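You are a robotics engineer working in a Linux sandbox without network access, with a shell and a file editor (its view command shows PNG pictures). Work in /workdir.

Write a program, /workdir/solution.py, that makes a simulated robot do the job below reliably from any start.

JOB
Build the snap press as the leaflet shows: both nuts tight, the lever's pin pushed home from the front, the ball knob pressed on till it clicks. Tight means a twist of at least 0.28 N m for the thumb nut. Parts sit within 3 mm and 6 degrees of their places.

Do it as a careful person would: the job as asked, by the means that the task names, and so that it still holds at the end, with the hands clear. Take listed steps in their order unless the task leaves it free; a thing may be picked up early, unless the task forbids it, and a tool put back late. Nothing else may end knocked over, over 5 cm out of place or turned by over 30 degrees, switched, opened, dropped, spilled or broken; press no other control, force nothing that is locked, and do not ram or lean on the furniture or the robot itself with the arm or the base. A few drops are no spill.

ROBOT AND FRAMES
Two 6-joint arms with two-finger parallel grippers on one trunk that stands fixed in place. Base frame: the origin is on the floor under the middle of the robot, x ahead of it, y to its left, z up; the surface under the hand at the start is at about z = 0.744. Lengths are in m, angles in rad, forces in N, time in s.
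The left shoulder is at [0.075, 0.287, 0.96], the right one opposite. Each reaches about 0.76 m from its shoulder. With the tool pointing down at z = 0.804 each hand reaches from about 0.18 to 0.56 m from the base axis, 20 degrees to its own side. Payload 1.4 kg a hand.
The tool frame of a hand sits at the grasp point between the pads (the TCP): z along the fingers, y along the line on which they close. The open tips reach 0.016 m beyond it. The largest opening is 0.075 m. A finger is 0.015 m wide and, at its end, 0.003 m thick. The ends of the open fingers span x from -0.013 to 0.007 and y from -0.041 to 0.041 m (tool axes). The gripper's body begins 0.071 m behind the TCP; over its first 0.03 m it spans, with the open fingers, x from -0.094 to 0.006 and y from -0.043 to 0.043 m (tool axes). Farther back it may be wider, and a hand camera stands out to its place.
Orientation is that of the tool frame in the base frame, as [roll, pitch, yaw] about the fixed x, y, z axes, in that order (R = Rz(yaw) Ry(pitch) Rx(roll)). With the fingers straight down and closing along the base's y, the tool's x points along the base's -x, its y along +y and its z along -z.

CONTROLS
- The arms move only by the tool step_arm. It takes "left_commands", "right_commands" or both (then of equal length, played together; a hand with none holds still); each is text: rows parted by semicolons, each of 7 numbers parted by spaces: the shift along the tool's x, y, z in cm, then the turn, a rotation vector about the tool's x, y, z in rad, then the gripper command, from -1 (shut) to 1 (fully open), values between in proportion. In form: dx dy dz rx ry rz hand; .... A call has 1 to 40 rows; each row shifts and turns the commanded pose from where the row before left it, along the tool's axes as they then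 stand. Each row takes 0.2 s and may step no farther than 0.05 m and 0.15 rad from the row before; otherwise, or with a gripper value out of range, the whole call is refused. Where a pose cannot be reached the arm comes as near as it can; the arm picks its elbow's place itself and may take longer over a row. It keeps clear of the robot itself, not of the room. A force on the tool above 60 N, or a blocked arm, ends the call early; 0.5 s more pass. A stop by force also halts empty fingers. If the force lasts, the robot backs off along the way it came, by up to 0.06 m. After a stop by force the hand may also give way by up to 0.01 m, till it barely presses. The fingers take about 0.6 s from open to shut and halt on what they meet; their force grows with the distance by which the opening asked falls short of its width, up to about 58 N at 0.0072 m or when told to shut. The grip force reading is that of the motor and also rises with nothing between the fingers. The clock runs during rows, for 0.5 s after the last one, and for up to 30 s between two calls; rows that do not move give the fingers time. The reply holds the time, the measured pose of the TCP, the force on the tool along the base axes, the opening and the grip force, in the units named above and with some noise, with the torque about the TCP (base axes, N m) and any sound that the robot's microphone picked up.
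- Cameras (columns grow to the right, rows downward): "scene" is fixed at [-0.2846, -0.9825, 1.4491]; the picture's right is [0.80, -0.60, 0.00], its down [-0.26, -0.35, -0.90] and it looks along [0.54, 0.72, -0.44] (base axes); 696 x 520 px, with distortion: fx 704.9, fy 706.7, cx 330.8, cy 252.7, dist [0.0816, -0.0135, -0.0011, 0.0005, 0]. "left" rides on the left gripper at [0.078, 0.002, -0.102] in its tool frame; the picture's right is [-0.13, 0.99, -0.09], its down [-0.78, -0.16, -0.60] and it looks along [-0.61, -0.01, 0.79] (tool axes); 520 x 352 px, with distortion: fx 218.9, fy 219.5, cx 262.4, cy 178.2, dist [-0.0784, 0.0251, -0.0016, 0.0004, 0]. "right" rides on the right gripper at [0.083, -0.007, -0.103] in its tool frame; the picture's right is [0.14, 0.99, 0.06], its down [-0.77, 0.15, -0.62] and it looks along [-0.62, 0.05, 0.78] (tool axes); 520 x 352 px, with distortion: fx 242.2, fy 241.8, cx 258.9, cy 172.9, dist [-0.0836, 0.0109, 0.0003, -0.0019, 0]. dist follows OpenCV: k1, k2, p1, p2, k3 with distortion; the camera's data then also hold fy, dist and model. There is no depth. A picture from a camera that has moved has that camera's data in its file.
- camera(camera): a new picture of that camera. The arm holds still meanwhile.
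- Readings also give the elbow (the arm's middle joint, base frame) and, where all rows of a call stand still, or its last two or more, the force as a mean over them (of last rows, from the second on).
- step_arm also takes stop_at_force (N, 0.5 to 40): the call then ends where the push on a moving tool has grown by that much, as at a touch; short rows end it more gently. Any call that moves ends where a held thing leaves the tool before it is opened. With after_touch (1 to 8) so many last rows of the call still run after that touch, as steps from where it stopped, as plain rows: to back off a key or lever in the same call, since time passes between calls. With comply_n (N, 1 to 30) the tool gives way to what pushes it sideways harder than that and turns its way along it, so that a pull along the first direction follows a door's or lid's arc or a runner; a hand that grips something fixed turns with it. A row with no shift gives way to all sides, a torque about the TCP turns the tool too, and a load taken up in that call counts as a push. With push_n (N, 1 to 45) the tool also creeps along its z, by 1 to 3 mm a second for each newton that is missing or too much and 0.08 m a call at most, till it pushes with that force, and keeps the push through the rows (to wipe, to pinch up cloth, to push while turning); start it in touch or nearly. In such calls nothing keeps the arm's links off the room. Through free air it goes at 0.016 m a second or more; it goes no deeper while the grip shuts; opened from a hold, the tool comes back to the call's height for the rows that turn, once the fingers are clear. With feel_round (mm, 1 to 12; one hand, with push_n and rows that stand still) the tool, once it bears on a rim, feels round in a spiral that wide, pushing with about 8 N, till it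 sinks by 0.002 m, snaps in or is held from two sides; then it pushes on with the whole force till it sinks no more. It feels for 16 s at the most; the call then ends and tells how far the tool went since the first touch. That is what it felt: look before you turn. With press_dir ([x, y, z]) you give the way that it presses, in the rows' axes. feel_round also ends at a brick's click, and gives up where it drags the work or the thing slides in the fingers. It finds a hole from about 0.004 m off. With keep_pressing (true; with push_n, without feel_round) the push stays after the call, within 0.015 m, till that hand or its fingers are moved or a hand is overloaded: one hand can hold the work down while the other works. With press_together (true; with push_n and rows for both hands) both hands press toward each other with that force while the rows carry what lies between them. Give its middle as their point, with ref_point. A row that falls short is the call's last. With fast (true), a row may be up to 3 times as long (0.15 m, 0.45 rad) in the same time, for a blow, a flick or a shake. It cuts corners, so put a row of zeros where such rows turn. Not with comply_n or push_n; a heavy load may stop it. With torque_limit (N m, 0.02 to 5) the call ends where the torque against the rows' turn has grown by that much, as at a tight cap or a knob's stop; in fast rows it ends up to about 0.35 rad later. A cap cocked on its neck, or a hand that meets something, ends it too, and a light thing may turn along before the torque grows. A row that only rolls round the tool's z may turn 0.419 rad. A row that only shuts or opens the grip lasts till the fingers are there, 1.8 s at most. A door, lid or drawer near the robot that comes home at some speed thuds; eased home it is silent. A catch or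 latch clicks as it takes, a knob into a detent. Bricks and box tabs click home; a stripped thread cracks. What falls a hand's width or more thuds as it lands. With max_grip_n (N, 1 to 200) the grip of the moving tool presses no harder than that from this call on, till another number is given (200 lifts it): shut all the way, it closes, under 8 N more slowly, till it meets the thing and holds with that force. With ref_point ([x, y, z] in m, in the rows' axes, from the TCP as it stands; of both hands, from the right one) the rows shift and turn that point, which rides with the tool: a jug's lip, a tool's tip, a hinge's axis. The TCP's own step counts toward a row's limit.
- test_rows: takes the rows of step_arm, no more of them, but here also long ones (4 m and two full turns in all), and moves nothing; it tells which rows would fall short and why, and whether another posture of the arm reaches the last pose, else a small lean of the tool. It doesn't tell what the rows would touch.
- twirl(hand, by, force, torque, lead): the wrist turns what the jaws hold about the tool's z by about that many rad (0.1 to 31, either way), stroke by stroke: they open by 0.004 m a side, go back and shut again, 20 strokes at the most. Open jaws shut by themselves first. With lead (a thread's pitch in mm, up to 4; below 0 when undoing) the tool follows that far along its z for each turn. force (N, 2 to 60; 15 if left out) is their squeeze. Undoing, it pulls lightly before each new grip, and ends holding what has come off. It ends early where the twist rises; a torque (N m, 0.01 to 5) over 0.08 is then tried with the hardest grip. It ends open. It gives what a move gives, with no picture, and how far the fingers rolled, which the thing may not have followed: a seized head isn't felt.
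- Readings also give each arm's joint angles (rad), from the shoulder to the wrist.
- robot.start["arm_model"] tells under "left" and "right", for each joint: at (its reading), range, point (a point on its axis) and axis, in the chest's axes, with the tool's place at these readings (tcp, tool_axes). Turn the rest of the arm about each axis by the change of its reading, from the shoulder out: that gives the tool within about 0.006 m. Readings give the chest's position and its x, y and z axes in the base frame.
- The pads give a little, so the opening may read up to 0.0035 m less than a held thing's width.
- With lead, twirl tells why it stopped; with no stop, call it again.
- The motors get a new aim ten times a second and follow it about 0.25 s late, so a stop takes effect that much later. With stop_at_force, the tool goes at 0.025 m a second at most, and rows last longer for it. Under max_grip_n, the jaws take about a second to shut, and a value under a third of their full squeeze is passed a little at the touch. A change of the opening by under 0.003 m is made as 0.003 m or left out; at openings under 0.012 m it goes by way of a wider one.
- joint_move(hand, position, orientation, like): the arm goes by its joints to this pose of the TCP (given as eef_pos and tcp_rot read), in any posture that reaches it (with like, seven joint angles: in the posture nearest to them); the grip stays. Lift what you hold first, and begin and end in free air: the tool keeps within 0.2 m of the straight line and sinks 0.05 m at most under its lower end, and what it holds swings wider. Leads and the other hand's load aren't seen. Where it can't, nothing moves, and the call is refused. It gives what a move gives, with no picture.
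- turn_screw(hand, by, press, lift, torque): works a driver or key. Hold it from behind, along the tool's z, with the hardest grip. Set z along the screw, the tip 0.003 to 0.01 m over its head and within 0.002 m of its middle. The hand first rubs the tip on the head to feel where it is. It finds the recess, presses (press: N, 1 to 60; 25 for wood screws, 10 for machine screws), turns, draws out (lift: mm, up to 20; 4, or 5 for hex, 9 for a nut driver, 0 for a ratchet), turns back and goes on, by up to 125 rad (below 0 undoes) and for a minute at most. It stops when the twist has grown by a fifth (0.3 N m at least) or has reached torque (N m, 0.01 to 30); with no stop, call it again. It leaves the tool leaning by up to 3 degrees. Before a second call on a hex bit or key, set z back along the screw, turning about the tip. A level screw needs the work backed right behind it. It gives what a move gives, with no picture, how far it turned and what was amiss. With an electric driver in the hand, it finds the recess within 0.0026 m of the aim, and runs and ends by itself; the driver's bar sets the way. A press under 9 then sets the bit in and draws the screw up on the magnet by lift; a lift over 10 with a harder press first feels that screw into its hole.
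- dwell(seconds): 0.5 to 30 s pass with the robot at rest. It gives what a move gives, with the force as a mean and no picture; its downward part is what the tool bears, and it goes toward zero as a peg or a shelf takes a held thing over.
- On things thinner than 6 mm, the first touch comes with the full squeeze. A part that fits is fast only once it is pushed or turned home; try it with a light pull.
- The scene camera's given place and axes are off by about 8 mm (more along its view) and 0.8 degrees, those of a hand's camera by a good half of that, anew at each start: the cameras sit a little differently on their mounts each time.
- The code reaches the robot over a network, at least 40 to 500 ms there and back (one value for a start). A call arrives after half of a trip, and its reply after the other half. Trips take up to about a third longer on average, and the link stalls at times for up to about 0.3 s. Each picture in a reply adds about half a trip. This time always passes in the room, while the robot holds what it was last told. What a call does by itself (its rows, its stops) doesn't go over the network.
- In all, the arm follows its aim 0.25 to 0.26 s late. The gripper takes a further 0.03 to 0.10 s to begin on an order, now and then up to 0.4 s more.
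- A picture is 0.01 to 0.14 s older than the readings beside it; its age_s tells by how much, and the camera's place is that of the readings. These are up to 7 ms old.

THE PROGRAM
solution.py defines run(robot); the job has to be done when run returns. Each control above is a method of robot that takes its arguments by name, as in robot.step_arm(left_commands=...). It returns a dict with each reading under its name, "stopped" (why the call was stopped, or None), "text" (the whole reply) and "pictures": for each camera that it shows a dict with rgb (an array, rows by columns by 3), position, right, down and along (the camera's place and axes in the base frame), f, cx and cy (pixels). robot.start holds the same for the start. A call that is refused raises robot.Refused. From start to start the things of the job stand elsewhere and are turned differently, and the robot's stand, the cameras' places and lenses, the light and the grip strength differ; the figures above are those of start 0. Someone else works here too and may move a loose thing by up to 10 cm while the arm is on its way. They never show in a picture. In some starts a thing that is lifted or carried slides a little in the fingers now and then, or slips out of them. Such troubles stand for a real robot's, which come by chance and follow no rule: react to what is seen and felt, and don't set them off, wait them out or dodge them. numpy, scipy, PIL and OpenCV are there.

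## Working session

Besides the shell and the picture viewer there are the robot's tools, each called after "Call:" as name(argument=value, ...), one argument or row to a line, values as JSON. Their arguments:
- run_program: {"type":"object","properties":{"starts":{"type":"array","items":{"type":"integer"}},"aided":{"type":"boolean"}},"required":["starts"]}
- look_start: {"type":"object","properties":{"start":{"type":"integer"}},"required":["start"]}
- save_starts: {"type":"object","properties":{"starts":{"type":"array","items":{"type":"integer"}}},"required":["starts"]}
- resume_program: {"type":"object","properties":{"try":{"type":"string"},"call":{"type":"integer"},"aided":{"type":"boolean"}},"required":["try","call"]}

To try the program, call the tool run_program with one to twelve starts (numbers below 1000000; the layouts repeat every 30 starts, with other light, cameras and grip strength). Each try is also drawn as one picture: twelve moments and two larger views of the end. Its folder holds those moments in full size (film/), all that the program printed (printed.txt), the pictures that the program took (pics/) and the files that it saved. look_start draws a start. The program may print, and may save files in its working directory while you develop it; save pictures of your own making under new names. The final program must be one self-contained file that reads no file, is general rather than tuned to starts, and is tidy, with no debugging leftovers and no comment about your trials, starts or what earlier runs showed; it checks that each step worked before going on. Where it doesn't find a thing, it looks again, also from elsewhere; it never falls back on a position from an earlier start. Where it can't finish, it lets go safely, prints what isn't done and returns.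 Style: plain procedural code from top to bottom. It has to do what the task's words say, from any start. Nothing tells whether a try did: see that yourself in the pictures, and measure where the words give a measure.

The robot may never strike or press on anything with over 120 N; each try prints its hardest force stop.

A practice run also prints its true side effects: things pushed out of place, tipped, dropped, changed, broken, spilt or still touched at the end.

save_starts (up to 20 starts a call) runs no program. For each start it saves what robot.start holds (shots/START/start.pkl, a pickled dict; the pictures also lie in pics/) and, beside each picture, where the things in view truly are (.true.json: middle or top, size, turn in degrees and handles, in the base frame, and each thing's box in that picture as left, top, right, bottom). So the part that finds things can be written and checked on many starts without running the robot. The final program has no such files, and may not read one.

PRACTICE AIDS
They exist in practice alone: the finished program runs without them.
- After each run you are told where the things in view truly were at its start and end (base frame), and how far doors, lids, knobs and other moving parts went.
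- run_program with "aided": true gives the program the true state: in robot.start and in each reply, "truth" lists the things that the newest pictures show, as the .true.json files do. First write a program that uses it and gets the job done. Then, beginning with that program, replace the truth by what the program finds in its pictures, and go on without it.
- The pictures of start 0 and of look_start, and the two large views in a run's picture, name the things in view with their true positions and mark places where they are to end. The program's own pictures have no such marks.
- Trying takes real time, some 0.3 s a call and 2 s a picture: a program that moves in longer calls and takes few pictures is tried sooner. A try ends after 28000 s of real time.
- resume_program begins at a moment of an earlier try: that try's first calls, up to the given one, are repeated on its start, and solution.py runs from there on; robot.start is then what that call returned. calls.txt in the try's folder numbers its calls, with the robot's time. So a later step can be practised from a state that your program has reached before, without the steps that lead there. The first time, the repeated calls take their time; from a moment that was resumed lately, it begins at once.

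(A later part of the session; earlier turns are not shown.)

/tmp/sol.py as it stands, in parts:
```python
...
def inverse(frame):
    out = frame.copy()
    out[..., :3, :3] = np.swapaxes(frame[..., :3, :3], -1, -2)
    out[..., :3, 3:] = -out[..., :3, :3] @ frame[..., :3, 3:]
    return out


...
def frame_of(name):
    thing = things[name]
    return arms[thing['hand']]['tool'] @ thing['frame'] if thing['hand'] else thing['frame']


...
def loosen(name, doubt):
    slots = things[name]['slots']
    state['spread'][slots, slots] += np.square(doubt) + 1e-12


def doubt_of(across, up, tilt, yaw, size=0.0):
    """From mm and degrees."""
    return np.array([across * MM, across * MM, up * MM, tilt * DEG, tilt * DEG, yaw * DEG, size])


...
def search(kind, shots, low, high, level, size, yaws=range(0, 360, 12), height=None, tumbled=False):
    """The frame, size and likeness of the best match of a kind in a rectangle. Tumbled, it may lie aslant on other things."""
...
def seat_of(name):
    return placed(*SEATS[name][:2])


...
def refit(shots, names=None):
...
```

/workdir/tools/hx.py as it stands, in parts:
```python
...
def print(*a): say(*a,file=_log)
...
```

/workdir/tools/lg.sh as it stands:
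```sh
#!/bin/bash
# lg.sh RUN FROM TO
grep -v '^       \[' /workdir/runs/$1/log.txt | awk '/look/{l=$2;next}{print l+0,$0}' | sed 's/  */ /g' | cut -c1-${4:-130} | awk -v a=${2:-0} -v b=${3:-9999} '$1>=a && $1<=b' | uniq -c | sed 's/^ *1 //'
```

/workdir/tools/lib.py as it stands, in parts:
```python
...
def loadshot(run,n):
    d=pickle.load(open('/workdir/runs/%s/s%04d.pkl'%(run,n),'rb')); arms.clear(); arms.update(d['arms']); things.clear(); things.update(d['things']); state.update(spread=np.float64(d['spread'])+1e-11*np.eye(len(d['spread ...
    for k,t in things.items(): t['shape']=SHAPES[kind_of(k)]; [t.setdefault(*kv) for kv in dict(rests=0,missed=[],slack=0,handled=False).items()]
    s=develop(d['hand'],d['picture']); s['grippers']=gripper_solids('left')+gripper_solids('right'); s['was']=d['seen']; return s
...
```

View /workdir/view/a.png

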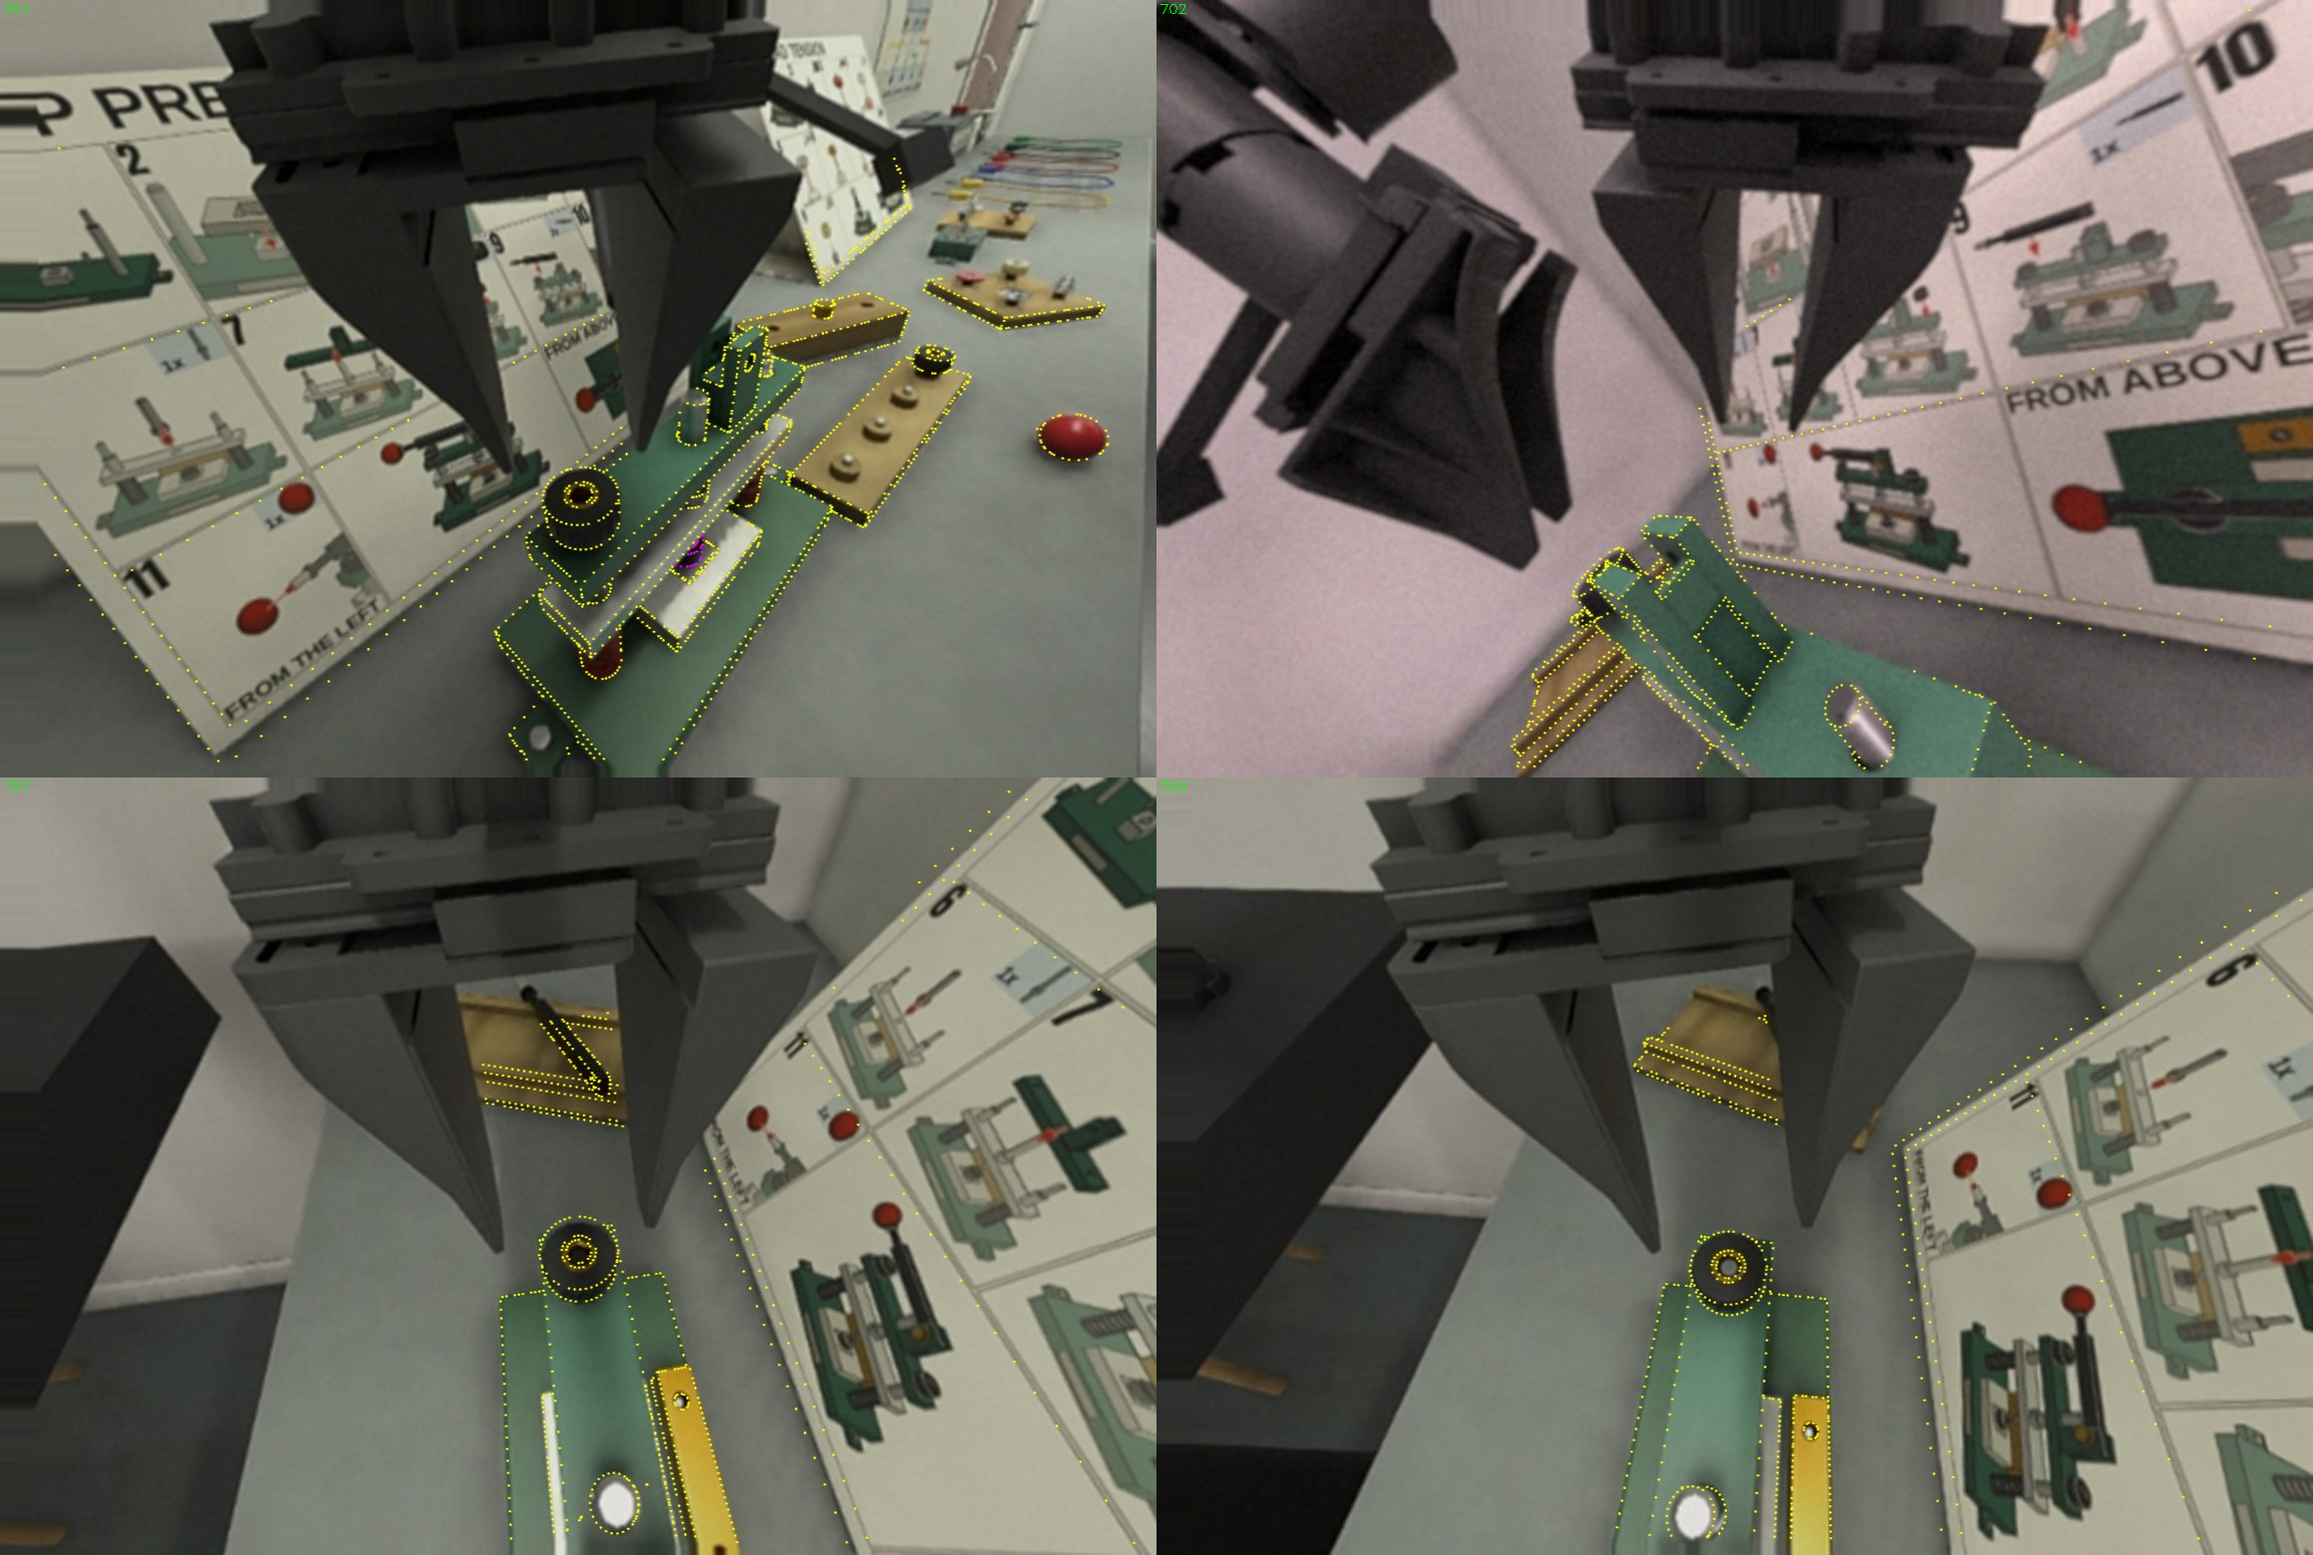

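```bash
cd /workdir; cat tools/lib.py; sed -n 88,127p src/b_shapes.py | cut -c1-220; cat src/c_belief.py | sed -n 1,198p | grep -n "^def " 
```

```text
"""dev: loads the source parts into one namespace"""
import glob,pickle,sys,time,os
for _f in sorted(glob.glob('/workdir/src/*.py')): exec(compile(open(_f).read(),_f,'exec'))
np.set_printoptions(precision=3,suppress=True,linewidth=200)
def tile(ims,n,path='/workdir/view/a.png'):
    ims=list(ims)
    while len(ims)%n: ims.append(ims[0]*0)
    cv2.imwrite(path,np.vstack([np.hstack(ims[i:i+n]) for i in range(0,len(ims),n)]))
def survey_shots(i): return pickle.load(open('/workdir/survey/%d.pkl'%i,'rb'))
def readpose(r,h): return pose(r[h+'_eef_pos'],Rotation.from_euler('xyz',r[h+'_tcp_rot']).as_rotvec())
def campose(p):
    M=np.eye(4); u,_,v=np.linalg.svd(np.c_[p['right'],p['down'],p['along']]); M[:3,:3]=u@v; M[:3,3]=p['position']; return M
def truth_of(S):
    out=[]
    for p in S:
        for t in p.get('truth') or []:
            if not any(o['name']==t['name'] and np.linalg.norm(np.subtract(o['centre'],t['centre']))<0.01 for o in out): out.append(t)
    return out
def draw(shot,k=2,names=None,extra=None):
    im=cv2.resize(np.uint8(np.clip(shot['rgb'][:,:,::-1],0,255)),None,fx=k,fy=k,interpolation=cv2.INTER_CUBIC)
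    def dots(u,col):
        for a in u: cv2.circle(im,tuple(np.round(((a+.5)*k-.5)*8).astype(int).tolist()),5,col,-1,cv2.LINE_AA,3)
    for n in (present() if names is None else names):
        t=things[n]; e=visible_edges(shot,t['shape']['edges'],frame_of(n),t['size'],all_bodies())
        if len(e): dots(outline(e,inverse(shot['camera'])@frame_of(n),t['size'],shot['f'])[1],(0,255,255) if shot['seen'].get(n,1)>0.4 else (255,0,255))
    if extra is not None: dots(extra,(255,255,0))
    return np.ascontiguousarray(im[::-1,::-1])
class Fake: pass
def fake_begin(S):
    r=Fake(); r.start=dict(S[0]['state'],pictures={'left':S[0],'right':S[1]}); begin(r)
def plot(series,w=520,h=260,title=''):
    im=np.full((h,w,3),255,np.uint8); lo=min(np.min(y) for y,_,_ in series); hi=max(np.max(y) for y,_,_ in series)+1e-9
    cv2.line(im,(0,int(h-10-(0-lo)/(hi-lo)*(h-20))),(w,int(h-10-(0-lo)/(hi-lo)*(h-20))),(220,220,220))
    for y,c,t in series:
        P=np.c_[np.linspace(5,w-5,len(y)),h-10-(np.array(y)-lo)/(hi-lo)*(h-20)].astype(np.int32); cv2.polylines(im,[P],False,[(0,0,255),(0,160,0),(255,0,0),(200,0,200),(0,170,220),(0,0,0)][c],t,cv2.LINE_AA)
    cv2.putText(im,'%s %.1f..%.1f'%(title,lo,hi),(4,12),0,.45,(0,0,0)); return im
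import json
def ckpt(run,n):
    a,t,s=pickle.load(open('/workdir/runs/%s/c%d.pkl'%(run,n),'rb')); arms.clear(); arms.update(a); things.clear(); things.update(t); state.update(s)
    for k,t in things.items(): t['shape']=SHAPES[kind_of(k)]; [t.setdefault(*kv) for kv in dict(rests=0,missed=[],slack=0,handled=False).items()]
def picture(path):
    p=json.load(open(path[:-4]+'.json')); p['rgb']=cv2.imread(path)[:,:,::-1]; return p
def loadshot(run,n):
    d=pickle.load(open('/workdir/runs/%s/s%04d.pkl'%(run,n),'rb')); arms.clear(); arms.update(d['arms']); things.clear(); things.update(d['things']); state.update(spread=np.float64(d['spread'])+1e-11*np.eye(len(d['spread'])),readings=d['readings'])
    for k,t in things.items(): t['shape']=SHAPES[kind_of(k)]; [t.setdefault(*kv) for kv in dict(rests=0,missed=[],slack=0,handled=False).items()]
    s=develop(d['hand'],d['picture']); s['grippers']=gripper_solids('left')+gripper_solids('right'); s['was']=d['seen']; return s
def replay(run,c,ns):
    """loads checkpoint c and gives the saved shots ns with cameras by that belief"""
    D=[pickle.load(open(f,'rb')) for f in sorted(glob.glob('/workdir/runs/%s/s0*.pkl'%run)+glob.glob('/workdir/runs/%s/s1*.pkl'%run)) if int(f[-8:-4]) in ns]
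    ckpt(run,c); out=[]; now=state['readings']
    for d in D: take_readings(d['readings']); out.append(develop(d['hand'],d['picture']))
    take_readings(now); refit(out,['base']); return out
def dots(s,names,k=.6):
    im=cv2.resize(np.uint8(np.clip(s['rgb'][:,:,::-1],0,255)),None,fx=k,fy=k,interpolation=cv2.INTER_AREA)
    for nm in names:
        _,px,_,ok=outline(things[nm]['shape']['edges'],inverse(s['camera'])@frame_of(nm),things[nm]['size'],s['f'])
        for u in px[ok]: cv2.circle(im,tuple(np.clip(u*k,-9,999).astype(int).tolist()),0,(0,0,255),-1)
    return np.ascontiguousarray(im[::-1,::-1])
def after(run,n0,ns):
    """belief as after shot n0; then develops the shots ns as if taken now"""
    loadshot(run,n0); out=[]
    for n in ns:
        d=pickle.load(open('/workdir/runs/%s/s%04d.pkl'%(run,n),'rb')); take_readings(d['readings']); out.append(develop(d['hand'],d['picture']))
    return out
def closeup(s,name,half=32,k=5,marks=True,gain=1.0):
    s['camera']=camera_frame(s['hand']); t=things[name]
    c=apply(inverse(s['camera'])@frame_of(name),t['shape']['middle'][None]*MM)[0]; c=(c[:2]/c[2]*s['f']+CANVAS/2)
    c=s.setdefault('focus',np.clip(c.round().astype(int),half,CANVAS-half))
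    im=cv2.resize(np.uint8(np.clip(255*(np.maximum(s['rgb'][c[1]-half:c[1]+half,c[0]-half:c[0]+half,::-1],0)/255*gain)**.7,0,255)),None,fx=k,fy=k,interpolation=cv2.INTER_CUBIC)
    e=visible_edges(s,t['shape']['edges'],frame_of(name),t['size'],all_bodies())
    if marks and len(e):
        for a in outline(e,inverse(s['camera'])@frame_of(name),t['size'],s['f'])[1]: cv2.circle(im,tuple(np.round(((a-c+half+.5)*k-.5)*8).astype(int).tolist()),7,(0,255,255),-1,cv2.LINE_AA,3)
    return np.ascontiguousarray(im[::-1,::-1])
RANDOM = np.random.default_rng(0)
POSTS = [(0, 70, 0), (0, -70, 0)]
PIVOT = (0, -24, 47)
EASEL = shift(z=3) @ turn(EY, -60.4)
PRINTED = [((x, -204, 0), (x, 204, 0)) for x in (11, 99, 188, 276)] + [((11, y, 0), (276, y, 0)) for y in (-204, 204)]
SHAPES = {
    'base': shape('green', box((-47.5, 51), (-99.7, 99.7), (0, 17)), box((-12, 12), (-122, 122), (0, 7)),
                  box((-14, 14), (-14, 14), (17, 31)), bore(6.1, (17, 31)),
                  *[rod(7, (17, 102), at) for at in POSTS], *[rod(3.7, (102, 127), at) for at in POSTS],
                  rod(2.6, (17, 35), (39, 28, 0)), rod(2.6, (17, 35), (39, -28, 0))),
    'die table': shape('white', *[(box(xs, ys, (0, 14))[0], []) for side in (-1, 1) for xs, ys in (
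                           ((-26, 26), (14.5 * side, 42 * side)), ((14.5 * side, 26 * side), (-42, 42)))],
                       ([], box((-26, 26), (-42, 42), (0, 14))[1]), window(14.5, (0, 14)), painted=4),
    'lower die': shape('dark', rod(11, (0, 11)), rod(5.75, (-13, 0)), bore(8, (5, 11.3)), bore(4.6, (5, 11.3))),
    'fence': shape('yellow', box((-8, 8), (-42, 42), (0, 27)), bore(3.3, (0, 27), (0, 28, 0)), bore(3.3, (0, 27), (0, -28, 0))),
    'spring': shape('red', rod(10.2, (0, 50)), bore(7.7, (0, 50))),
    'guide bar': shape('white', box((-15, 15), (-88, 88), (0, 12)), bore(6.4, (0, 12)), *[bore(7.5, (0, 12), at) for at in POSTS]),
    'ram': shape('steel', rod(6, (8, 62)), rod(10, (0, 8)), rod(6, (-26, 0))),
    'head': shape('green', box((-15, 15), (-88, 88), (0, 14)), box((5.5, 12), (-37, -13), (14, 58)),
                  box((-12, -5.5), (-37, -13), (14, 58)), box((-5.5, 5.5), (-33.6, -13), (14, 37.5)), box((-5.5, 5.5), (-37, -33.6), (37.5, 50)),
                  bore(6.4, (0, 14)), bore(4.1, (-12, 12), PIVOT, EX), *[bore(4.4, (0, 14), at) for at in POSTS]),
    'nut': shape('dark', rod(13.4, (0, 13)), bore(5.9, (0, 13)), bore(4.3, (0, 13))),
    'lever': shape('dark', box((-5, 5), (-9, 110), (-9, 9)), bore(4.2, (-5, 5), axis=EX),
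                   rod(5, (110, 133), axis=EY), rod(8, (133, 138), axis=EY), rod(5, (138, 158), axis=EY), painted=3),
    'pin': shape('yellow', rod(8.75, (0, 13.4)), rod(3.8, (-27, 0))),
    'knob': shape('red', ball(16.6, 13.8), bore(9.2, (0,)), bore(5.4, (0,))),
    'rack': shape('wood', box((-28, 28), (-84, 84), (0, 36))),
    'peg board': shape('wood', box((-26, 26), (-108, 108), (0, 13.5))),
    'parts board': shape('wood', box((-114, 114), (-73, 73), (0, 6)), box((-114, 114), (43, 52.5), (6, 17.5)),
                         box((-114, 114), (-52.5, -43), (6, 17.5))),
    'other board': shape('wood', box((-57, 57), (-57, 57), (0, 13.5)), (box((-46, 46), (-46, 46), (13.5, 42))[0], [])),
    'leaflet': shape('paper', prism(apply(EASEL, np.transpose(grid((0, 308), (-214, 214), (-3, 0))))),
                     (box((6, 200), (-214, 214), (0, 6))[0], [line(*ends) for ends in apply(EASEL, np.array(PRINTED))])),
}
FINGER_RIM = np.array([(6.5, 0, 16), (6.5, 2.7, 16), (6.5, 5.3, 2), (6.5, 6.9, -8), (6.5, 10.4, -18), (6.5, 15.5, -30)])
FINGER = prism([(6, 0, 16), (-6, 0, 16), (6, 3, 16), (-6, 3, 16), (-50, 0, -45), (-50, 21, -45),
                (10, 0, -62), (10, 27, -62), (-56, 0, -62), (-56, 27, -62)])[0]
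PALM = box((-94, 11), (-52, 52), (-190, -59))[0]


15:def begin(robot):
27:def camera_reading(picture):
32:def strain_of(hand, joints):
41:def take_readings(reply):
65:def lever_arm(offset):
72:def in_axes_of(frame):
78:def correct(change):
88:def fuse(slopes, surprise, noise):
97:def snapshot():
102:def recall(saved):
108:def camera_frame(hand):
113:def frame_of(name):
118:def tool_slopes(hand, point):
126:def camera_slopes(hand, point):
132:def slopes_of(name, point=None):
142:def believe(name, frame, size, slopes, doubt, hand=None):
157:def loosen(name, doubt):
162:def doubt_of(across, up, tilt, yaw, size=0.0):
167:def believe_on(name, support, place, doubt):
173:def scaled(place, size):
179:def placed(support, place):
183:def kind_of(name):
187:def built():
191:def present():
195:def table_height():
```

```bash
cd /workdir; cat src/k_fitting.py; grep -n "def believe_on" -A22 src/c_belief.py;  grep -n "def loosen" -A10 src/c_belief.py; grep -n "def doubt_of" -A5 src/*.py
```

```text
# ---------------------------------------------------------------- fitting parts
# The joints stick and slip by more than the parts' clearance. So a part is leaned, set down short of
# its opening and dragged across it: its edge dips in, and the opening guides it.

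PEGS = ('lower die', 'ram', 'lever', 'pin')
# These have entered if they go so deep under little more than such a push.
PRESS_FITS = {'pin': (0.005, 13), 'knob': (0.011, 5)}
LEAN = 5 * DEG
# The die table goes corner first, the knob downward: the lever would give way to any other side.
WAYS_ACROSS = {'die table': turn(EZ, (45, 135, 225, 315)), 'knob': turn(EZ, (75, 90, 105))}


def over_seat(name, offset, lean=(0, 0, 0)):
    return tool_for(name, seat_of(name) @ leading_end(name) @ pose(offset, lean) @ inverse(leading_end(name)))


def move_part(name, offset, lean=(0, 0, 0), force=None):
    hand, point = things[name]['hand'], (frame_of(name) @ leading_end(name))[:3, 3]
    glide(hand, over_seat(name, offset, lean), 0.004, None if force is None else torques_for(hand, point, seat_of(name)[:3, :3] @ force))
    print('      ', (np.array(offset) * 1000).round(1), force, (offset_of(name) * 1000).round(1), rel(name)[3:].round(1), arms[hand]['force'])
    return offset_of(name)


def ways_across(name, mouth):
    """The directions in which a part can be dragged, each with its lean, the best first."""
    hand, kind = things[name]['hand'], kind_of(name)
    ways = WAYS_ACROSS.get(kind, ROUND[::2] if PINCHES[kind][0] is ROUND else TWO_WAYS)[:, :3, 0]
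    leans = np.cross(EZ, ways) * (LEAN if kind in PEGS else -LEAN)
    joints = joints_wanted(hand, over_seat(name, mouth * EZ, leans))
    gaps = gaps_of(hand, joints, arms[hand]['width'], [name])[0].min(1)
    in_plane = np.abs(ways @ (inverse(things[name]['frame'])[:3, 1]))
    order = np.argsort(in_plane - 10 * np.minimum(room_to_move(joints), 0.1) - 300 * np.minimum(gaps, 0.003))
    return [(ways[k], leans[k]) for k in order[:4] if k == order[0] or room_to_move(joints[k]) > -0.05]


def drag_in(name, mouth, way, lean, hands):
    side, hover = np.cross(EZ, way), (mouth + 0.004) * EZ - 0.003 * way
    move_part(name, offset_of(name) * (1, 1, 0) + (mouth + 0.008) * EZ, lean, np.zeros(3))
    move_part(name, hover + 0.002 * EZ, lean)
    watch(name, hands)
    for _ in range(6):
        miss = move_part(name, hover, lean) - hover
        if abs(miss @ side) < 0.0006 and length(miss) < 0.002:
            break
    aside = np.zeros(3)
    for step in range(9):
        offset = move_part(name, (mouth - 0.001) * EZ + (step - 3) * MM * way + aside, lean, 0.45 * step * way - 2.5 * EZ)
        aside -= 0.5 * side * (offset @ side)
        if offset[2] < mouth - 0.004 or offset @ way > (0.006 if name == 'pin' else 0.003):
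            break
    if length(offset[:2]) > (0.008 if offset[2] < mouth - 0.004 else 0.006 if name == 'pin' else 0.005):
        return False
    if name == 'pin':
        move_part(name, offset - 0.002 * EZ, lean, 0.2 * step * way - 7 * EZ)
    if name in PRESS_FITS:
        depth, most = PRESS_FITS[name]
        return press_in(name, mouth - depth, most + min(3 * len(things[name]['tried']), 12))
    return start_thread(name, mouth) if kind_of(name) == 'nut' else sink(name, mouth - 0.009, 3)


def sink(name, level, tries):
    """Lowers a part that has found its opening, rocking it and pressing harder where it sticks."""
    offset, stuck = offset_of(name), 0
    centre, lowest = np.clip(offset[:2], -0.001, 0.001), offset[2]
    while offset[2] > level + 0.002 and stuck < tries:
        rock = min(stuck, 3) * np.array([np.cos(2.4 * stuck), np.sin(2.4 * stuck), (-1) ** stuck])
        offset = move_part(name, (*centre, max(level, offset[2] - 0.015)), rock * DEG, rock * (0.4, 0.4, 0) - 1.5 * stuck * EZ)
        stuck, lowest = (0, offset[2]) if offset[2] < lowest - 0.0015 else (stuck + 1, lowest)
    return stuck < tries


def press_in(name, level, most):
    """Pushes a tight part in as far as a level or a click, rocking it and pushing harder where it sticks."""
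    offset = offset_of(name)
    push, centre, astray = (7, offset[:2] / 2, 0.009) if name == 'pin' else (4, np.zeros(2), 0.014)
    for step in range(30):
        if offset[2] < level or push > most or length(offset[:2]) > astray or things[name]['fast']:
            break
        rock = 1.2 * DEG * np.array([np.cos(2.4 * step), np.sin(2.4 * step), (-1) ** step]) * (offset[2] > 0.003)
        before, offset = offset, move_part(name, (*centre, offset[2] - 0.002), rock, -push * np.r_[(offset[:2] - centre) / 0.1, 1])
        push += most if state['readings']['stopped'] else 3 * (offset[2] > before[2] - 0.001)
    return offset[2] < level and length(offset[:2]) < astray or things[name]['fast']


def call_other_eye(name, mouths):
    """Brings the other hand's camera to where the part goes in; gives the hands that see it."""
    hand, form = things[name]['hand'], things[name]['shape']
    other = OTHER[hand]
    points = apply(seat_of(name) @ shift(z=mouths[-1] + 0.008), form['rim'][form['rim'][:, 2] < form['low'][2] + 20, :3] * MM)
    tools = over_seat(name, np.outer(np.linspace(0, mouths[0] + 0.02, 4), EZ))
    beside = joints_wanted(hand, np.array([*tools, backed_off(tools[0], 0.035)]))
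    return [hand] + [other] * face(other, points, 0.12 + form['high'][1] * 0.5 * MM, [camera_frame(hand)], [name], beside)


def insert(name):
    """Brings a held part over its seat and into each opening on its way; gives the hands that see it."""
    hand, mouths, outside = things[name]['hand'], np.array(SEATS[name][2]) * things[name]['size'] * MM, not is_engaged(name)
    things[name]['tried'].append(over_seat(name, np.zeros(3)))
    park(OTHER[hand])
    if outside:
        go(hand, joints_wanted(hand, over_seat(name, (mouths[0] + 0.018) * EZ)))
    hands = [hand, OTHER[hand]] if name == 'pin' else call_other_eye(name, mouths)
    watch(name, hands)
    if outside and name == 'pin' and has_turned(name):
        set_aside(name)
        raise Trouble('the pin has turned in the fingers')
    for _ in range(8 * outside):
        if length(move_part(name, (mouths[0] + 0.008) * EZ)[:2]) < 0.002:
            break
    for mouth in mouths[kind_of(name) in ('spring', 'guide bar'):]:
        ways = ways_across(name, mouth)
        for attempt in range(7):
            if attempt == 6 or not sink(name, mouth + 0.008, 6) or mouth < mouths[0] and length(offset_of(name)[:2]) > 0.013:
                draw_back(name)
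                raise Trouble('the %s does not go in' % name)
            if not attempt and offset_of(name)[2] < mouth - 0.006 or drag_in(name, mouth, *ways[attempt % len(ways)], hands):
                break
        print('entered', name, attempt + 1)
    return hands


def draw_back(name):
    """Draws a part out of its seat, pulling harder while it sticks."""
    level = (SEATS[name][2][0] + 20) * MM
    for pull in range(1, 20, 3):
        if move_part(name, offset_of(name) * (1, 1, 0) + level * EZ, force=pull * EZ)[2] > level - 0.014:
            break


167:def believe_on(name, support, place, doubt):
168-    """Sets a thing at a place (mm) in the frame of its support."""
169-    frame = placed(support, place)
170-    believe(name, frame, things[support]['size'], slopes_of(support, frame[:3, 3]), doubt)
171-
172-
173-def scaled(place, size):
174-    out = place.copy()
175-    out[..., :3, 3] *= size * MM
176-    return out
177-
178-
179-def placed(support, place):
180-    return frame_of(support) @ scaled(place, things[support]['size'])
181-
182-
183-def kind_of(name):
184-    return name.rstrip(' 12')
185-
186-
187-def built():
188-    return [name for name, thing in things.items() if thing['built']]
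189-
157:def loosen(name, doubt):
158-    slots = things[name]['slots']
159-    state['spread'][slots, slots] += np.square(doubt) + 1e-12
160-
161-
162-def doubt_of(across, up, tilt, yaw, size=0.0):
163-    """From mm and degrees."""
164-    return np.array([across * MM, across * MM, up * MM, tilt * DEG, tilt * DEG, yaw * DEG, size])
165-
166-
167-def believe_on(name, support, place, doubt):
src/c_belief.py:162:def doubt_of(across, up, tilt, yaw, size=0.0):
src/c_belief.py-163-    """From mm and degrees."""
src/c_belief.py-164-    return np.array([across * MM, across * MM, up * MM, tilt * DEG, tilt * DEG, yaw * DEG, size])
src/c_belief.py-165-
src/c_belief.py-166-
src/c_belief.py-167-def believe_on(name, support, place, doubt):
```

```bash
cd /workdir/tools; grep -n "def rel" -A6 *.py ../src/*.py | head -12; grep -n "def fit_thing" -A40 ../src/d_vision.py; grep -n "def is_anchor" -A6 ../src/*.py; cat > /tmp/a.py <<'E'
from lib import *
import lib,re
def rel(name):
    d=inverse(seat_of(name))@frame_of(name); return np.r_[d[:3,3]*1000,Rotation.from_matrix(d[:3,:3]).as_rotvec()/DEG]
for run in ['051_start99','051_start104','051_start122','051_start119','051_start97']:
    log=open('/workdir/runs/%s/log.txt'%run).read()
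    c=int(re.search(r'CHECKPOINT (\d+) 10',log).group(1)); c8=int(re.search(r'CHECKPOINT (\d+) 8',log).group(1))
    ns=[int(m.group(1)) for m in re.finditer(r'look (\d+) . (.*)',log) if int(m.group(1))>c8 and 'ba' in m.group(2) and 'he' in m.group(2)]
    out=[]
    for n in ns[::max(1,len(ns)//9)]:
        s=loadshot(run,n); z0=rel('head')[2]; loosen('head',doubt_of(1,2.5,.5,.5)); refit([s],['base','head','guide bar'])
        out.append('%d%s %.1f>%.1f(%d)'%(n,'*' if n>c else '',z0,rel('head')[2],100*s['seen'].get('head',0)))
    print(run,round(things['base']['size'],3),' '.join(out))
E
python - < /tmp/a.py
```

```text
hx.py:40:def rel(name):
hx.py-41-    """pose of a thing against its seat, mm and degrees"""
hx.py-42-    d=difference(inverse(seat_of(name))@frame_of(name),pose()); return np.r_[d[:3]*1000,d[3:]/DEG].round(2)
hx.py-43-lib.rel=rel; lib.save=save
hx.py-44-def work(first,last):
hx.py-45-    t0=time.time()
hx.py-46-    try:
192:def fit_thing(shot, name):
193-    """Fits a thing to a picture. Gives the share of its edges that fit, or None if too few are in view."""
194-    thing, frame, hand = things[name], frame_of(name), shot['hand']
195-    camera = shot['camera'] = camera_frame(hand)
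196-    edges = visible_edges(shot, thing['shape']['edges'], frame, thing['size'], all_bodies())
197-    if len(edges) < max(16, 0.07 * len(thing['shape']['edges'])):
198-        return None
199-    slopes = in_axes_of(camera) @ (slopes_of(name) - camera_slopes(hand, frame[:3, 3]))
200-    pixels = outline(edges, inverse(camera) @ frame, thing['size'], shot['f'])[1]
201-    distance, flaw = length(frame[:3, 3] - camera[:3, 3]), 0.001 + 0.25 / length(pixels.std(0))
202-    flaws = np.r_[distance * np.array([0.0006, 0.0006, flaw]), flaw, flaw, flaw, 2 * flaw]
203-    spread = slopes @ state['spread'] @ slopes.T + np.diag(flaws ** 2)
204-    slots = arms[hand]['slots'][PLAY][1:] if is_anchor(shot, name) else thing['slots'][:6]
205-    jolt = slopes[:, slots] * (doubt_of(1.5, 1.5, 1, 1) if thing['hand'] or is_anchor(shot, name) else doubt_of(1.5, 0.2, 0.2, 1))[:6]
206-    view = coils_filled(shot, inverse(camera) @ frame) if kind_of(name) == 'spring' else shot
207-    near, wide = [fit_edges(view, edges, inverse(camera) @ frame, thing['size'], spread + more) for more in (0, jolt @ jolt.T)]
208-    jolted = wide[3] > max(near[3], 0.4) + 0.07
209-    step, weight, pull, share = wide if jolted else near
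210-    if jolted:
211-        state['spread'][slots, slots] += np.linalg.solve(slopes[:6, slots], step[:6]) ** 2 + doubt_of(0.3, 0.3, 0.2, 0.2)[:6] ** 2
212-    if share > (0.3 if thing['hand'] == hand else 0.4):
213-        fuse_fit(slopes, weight, pull, flaws)
214-        shot['camera'] = camera_frame(hand)
215-    shot['seen'][name] = share
216-    shot.setdefault('jolted', {})[name] = jolted
217-    return share
218-
219-
../src/d_vision.py:187:def is_anchor(shot, name):
../src/d_vision.py-188-    """Whether a picture that shows the thing out of place tells of the arm rather than of the thing."""
../src/d_vision.py-189-    return name in ANCHORS and things[name]['built'] and shot['seen'].get('base', 0) <= 0.4
../src/d_vision.py-190-
../src/d_vision.py-191-
../src/d_vision.py-192-def fit_thing(shot, name):
../src/d_vision.py-193-    """Fits a thing to a picture. Gives the share of its edges that fit, or None if too few are in view."""
051_start99 0.981 425 0.7>1.5(61) 431 1.2>1.6(55) 439 1.3>1.1(71) 468 1.4>1.2(70) 537 1.4>1.4(60) 543 1.4>1.4(60) 710 1.5>1.6(55) 764* 1.5>1.3(73) 829* 1.5>1.1(53) 854* 1.5>1.4(70) 878* 1.5>1.9(67) 886* 1.6>2.1(71)
051_start104 0.962 416 0.6>1.1(72) 422 0.9>1.3(72) 441 1.0>1.3(67) 517 1.1>1.7(59) 530 1.2>1.7(54) 531 1.2>1.6(64) 535 1.3>1.9(58) 536 1.3>1.5(65) 554 1.4>1.8(56) 555 1.4>1.6(65) 751* 1.5>1.8(53) 753* 1.5>2.2(61) 764* 1.5>1.4(63) 780* 1.5>1.5(75) 794* 1.5>1.5(71) 829* 1.5>1.5(66) 892* 1.5>2.0(59)
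051_start122 0.989 444 0.5>1.4(65) 487 1.0>1.4(68) 591 1.2>1.5(64) 596 1.3>1.7(66) 618 1.4>2.4(63) 622 1.5>1.3(71) 798* 1.5>1.5(74) 826* 1.6>1.6(79) 850* 1.6>1.6(76) 888* 1.6>1.7(78) 938* 1.6>1.9(57)
051_start119 0.965 463 0.1>0.6(66) 470 0.8>1.3(56) 543 1.0>1.2(57) 553 1.1>1.6(56) 561 1.2>1.6(67) 586 1.2>1.0(62) 728* 1.2>1.0(65) 789* 1.3>0.0(65) 831* 1.4>1.3(72)
051_start97 0.954 434 0.8>1.7(61) 440 1.2>1.8(70) 457 1.3>1.3(55) 556 1.4>1.5(71) 561 1.5>1.6(68) 582 1.5>1.6(68) 601 1.6>1.7(66) 622 1.6>1.7(72) 828 1.7>2.0(59) 850* 1.6>1.5(67) 876* 1.7>1.6(71) 922* 1.7>1.7(75) 1005* 1.7>1.9(46)
```

```bash
cd /workdir; python - <<'E'
import glob,re,numpy as np
np.set_printoptions(precision=1,suppress=True,linewidth=200)
D={}
for f in glob.glob('runs/05[01]_*/log.txt')+glob.glob('runs/04[35]_*/log.txt'):
    for m in re.finditer(r'DONE (.*?) \[(.*?)\]',open(f).read()): D.setdefault(m.group(1),[]).append(np.array(m.group(2).split(),float))
for k,v in D.items(): v=np.array(v); print('%-10s'%k,len(v),'mean',v.mean(0),'min',v.min(0),'max',v.max(0))
E
grep -n "stop" runs/051_start101/log.txt | head; sh tools/lg.sh 051_start101 560 1000 110 | head -70
```

```text
die table  48 mean [ 0.   0.   0.3 -0.1  0.   0.1] min [-0.6 -0.4 -1.8 -0.4 -0.5 -0.6] max [0.8 0.4 1.1 0.6 4.6 0.6]
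lower die  48 mean [ 0.1  0.  -0.1  0.6  0.7  0. ] min [-0.2 -0.5 -2.  -1.1 -0.6  0. ] max [0.6 0.4 0.7 7.7 1.8 0.1]
fence      47 mean [-0.1  0.   0.   0.   0.3 -0. ] min [-1.1 -0.6 -0.9 -0.6 -0.8 -0.5] max [0.5 0.3 0.5 0.6 3.3 0.4]
spring 1   47 mean [-0.1  0.2  0.4 -0.3  0.3 -0. ] min [-0.5 -0.3 -1.8 -2.8 -1.1 -0.5] max [0.5 1.  1.8 2.1 2.  0.1]
spring 2   47 mean [ 0.  -0.1  0.3 -0.1 -0.1 -0. ] min [-0.4 -0.6 -1.9 -2.9 -5.1 -0.4] max [0.6 0.2 1.9 3.1 2.2 0.1]
guide bar  46 mean [-0.1  0.   0.3 -0.2  0.1  0. ] min [-0.6 -0.8 -1.1 -0.7 -1.2 -0.3] max [0.4 0.7 0.9 0.2 4.7 0.3]
ram        46 mean [-0.1  0.1  0.1  0.3  0.2  0. ] min [-0.6 -0.5 -1.3 -1.2 -0.8  0. ] max [0.5 0.5 0.6 1.8 1.2 0. ]
head       46 mean [ 0.1  0.1  1.9 -0.   0.2  0. ] min [-0.5 -0.8  1.5 -0.3 -0.3 -0.3] max [0.6 0.9 2.4 0.6 0.9 0.3]
nut 1      45 mean [ 0.   0.   1.7  0.5  0.1 -0. ] min [-0.6 -0.2 -0.2 -0.7 -3.6 -0.1] max [0.4 0.3 3.  9.4 1.4 0.1]
nut 2      45 mean [ 0.1 -0.   1.8 -0.6  0.3 -0. ] min [-0.4 -0.4  0.5 -4.5 -1.1 -0.1] max [0.7 0.2 2.8 1.8 4.3 0.1]
lever      40 mean [ 0.2  0.1  0.1 -0.8 -0.4  0.3] min [-0.6 -4.3 -0.6 -6.6 -4.7 -0.2] max [2.9 2.5 1.1 0.  6.6 2.1]
pin        40 mean [ 0.1 -0.   0.1  0.   0.2  0. ] min [-0.7 -2.5 -4.7 -3.6 -2.4 -0.9] max [0.8 3.4 1.9 3.4 3.7 1.9]
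knob       38 mean [ 0.2 -0.1  0.2  0.2 -2.6 -0.2] min [-0.3 -0.6 -1.1 -2.6 -4.5 -0.6] max [0.9 0.4 0.8 4.3 2.5 0.4]
474:   [610] stopped in row 3 (right hand): the force on the tool passed its limit at 60 N (the readings are from after the stop); the commanded pose is now the measured one stopped in row 3 (right hand): the force on the tool passed its limit at 60 N (the readings are from after the stop); the commanded pose is now the measured one
566 grip nut 2 right w 27.3 26.1 s 0.975 [-2.6 -1.9 -2.5]
570 carry nut 2 0.1 0.01
570 [571] right hand out of reach, approached as far as the arm can: row 3 (row 3: the arm would meet the othe
593 slid? nut 2 [0.18 0.21] [0.46 0.56]
593 Trying again: the nut 2 has turned in the fingers
593 carry nut 2 0.2 0.01
603 [610] stopped in row 3 (right hand): the force on the tool passed its limit at 60 N (the readings are from
619 slid? nut 2 [0.16 0.4 ] [0.46 0.55]
619 Trying again: the nut 2 has turned in the fingers
619 carry nut 2 1.1 0.01
631 entered nut 2 1
652 confirm nut 2 [0.55 0.55] [ 0.1 -0.2 10.9 -0.2 1. -0.2]
652 tighten nut 2 right 10 30 10.9
655 stroke 10.7 mm 0.03 Nm 0.0266 21.7 [0.5 0.9 0.7]
655 stroke 10.4 mm 0.03 Nm 0.026 17.1 [-0.3 -0.2 1.9]
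655 stroke 10.2 mm 0.05 Nm 0.0262 16.1 [-0.1 -0.9 2.5]
655 stroke 10.0 mm 0.04 Nm 0.0266 17.2 [0.8 0.1 2.4]
655 stroke 9.8 mm 0.06 Nm 0.0264 21.2 [1.9 0.5 1.7]
655 stroke 9.5 mm 0.04 Nm 0.0261 15.7 [ 0.2 -0.3 1.7]
655 stroke 9.3 mm 0.05 Nm 0.026 16.1 [0.1 0.5 2.1]
655 stroke 9.1 mm 0.04 Nm 0.0266 22.5 [-0.1 0.1 0.3]
655 stroke 8.8 mm 0.02 Nm 0.0266 22.1 [ 0.6 0.1 -0.6]
655 stroke 8.6 mm 0.04 Nm 0.0262 16.3 [1.5 0.8 1.8]
655 stroke 8.4 mm 0.05 Nm 0.026 15.7 [2.3 1.1 1.1]
655 stroke 8.2 mm 0.04 Nm 0.0266 16.4 [1.6 0.8 1.3]
655 stroke 7.9 mm 0.02 Nm 0.0266 21.1 [2.9 0.4 1.1]
655 stroke 7.7 mm 0.01 Nm 0.0266 17.6 [0.7 0.3 0.8]
655 stroke 7.5 mm 0.02 Nm 0.0261 17.7 [1.4 0.4 1.3]
655 stroke 7.2 mm 0.06 Nm 0.0262 16.3 [1. 0.8 1.3]
655 stroke 7.0 mm 0.06 Nm 0.0266 21.9 [2.8 0.4 1.6]
655 stroke 6.8 mm 0.06 Nm 0.0266 21.8 [ 1.5 -0.2 0.2]
655 stroke 6.6 mm 0.03 Nm 0.0261 16.7 [2.9 1.6 1.7]
655 stroke 6.3 mm 0.06 Nm 0.0261 16.8 [ 1.5 -0.3 0.5]
655 stroke 6.1 mm 0.04 Nm 0.0266 21.7 [0. 1. 1.4]
655 stroke 5.9 mm 0.04 Nm 0.0267 21.5 [0.5 1.6 0.5]
655 stroke 5.6 mm 0.08 Nm 0.0262 17.0 [1.5 0.7 1.4]
655 stroke 5.4 mm -0.02 Nm 0.0262 16.1 [-0.1 0.7 1.2]
655 stroke 5.2 mm 0.00 Nm 0.0266 21.8 [0.7 0.8 1.8]
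655 stroke 5.0 mm 0.01 Nm 0.0267 22.5 [1.1 1.9 0.7]
655 stroke 4.7 mm 0.02 Nm 0.0262 16.5 [0. 0.9 1.2]
655 stroke 4.5 mm 0.03 Nm 0.0262 16.9 [0.4 0.3 0.7]
655 stroke 4.3 mm 0.05 Nm 0.0264 21.5 [2.4 1. 1.4]
655 stroke 4.0 mm 0.03 Nm 0.0266 21.9 [2. 0.9 1.9]
655 stroke 3.8 mm 0.07 Nm 0.0266 16.8 [-0.6 0.1 2. ]
655 stroke 3.6 mm 0.06 Nm 0.0262 18.0 [1.6 1. 2.2]
655 stroke 3.4 mm 0.07 Nm 0.0264 21.2 [1.4 2. 1. ]
655 stroke 3.1 mm 0.03 Nm 0.0266 21.9 [1.3 1. 1.7]
655 stroke 2.9 mm 0.03 Nm 0.0266 22.4 [1. 1.2 0.9]
655 stroke 2.7 mm 0.04 Nm 0.0262 18.4 [-0.2 1. 1.6]
655 stroke 2.4 mm 0.02 Nm 0.026 16.1 [1.2 1. 1.1]
655 stroke 2.2 mm 0.07 Nm 0.0266 16.9 [-0.4 -0.1 1. ]
655 stroke 2.0 mm 0.33 Nm 0.0264 20.6 [-0.2 -0.3 1.3]
655 stroke 2.0 mm 0.61 Nm 0.0266 58.1 [5.3 1.1 0.4]
856 confirm nut 2 [0.58] [ 0. 0.1 1.4 -1. -0.4 0.1]
856 DONE nut 2 [ 0. 0.1 1.4 -1. -0.4 0.1]
856 CHECKPOINT 856 10 pin t=1518
856 pick lever left 2.0 skew 0
865 grip lever left w 9.7 9.5 s 0.974 [ 1.9 -0.7 1.1]
869 carry lever 0.3 0.02
874 slid? lever [0.4 0.75] [0.67 0.62]
879 entered lever 1
900 place [ 0.2 -1.2 -0.1 -0. -0.3 0. ]
900 pick pin right 1.1 skew 0
908 grip pin right w 17.0 16.5 s 0.974 [-0.2 0.1 0. ]
912 carry pin 0.5 0.01
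921 shaft 0 2.08 0.52 -11
927 entered pin 1
927 guided [0.5 1. ]
965 pressed [-0.8 -0.5 4.9 -0. 0.2 0.7]
965 guided [1. 1.2]
```

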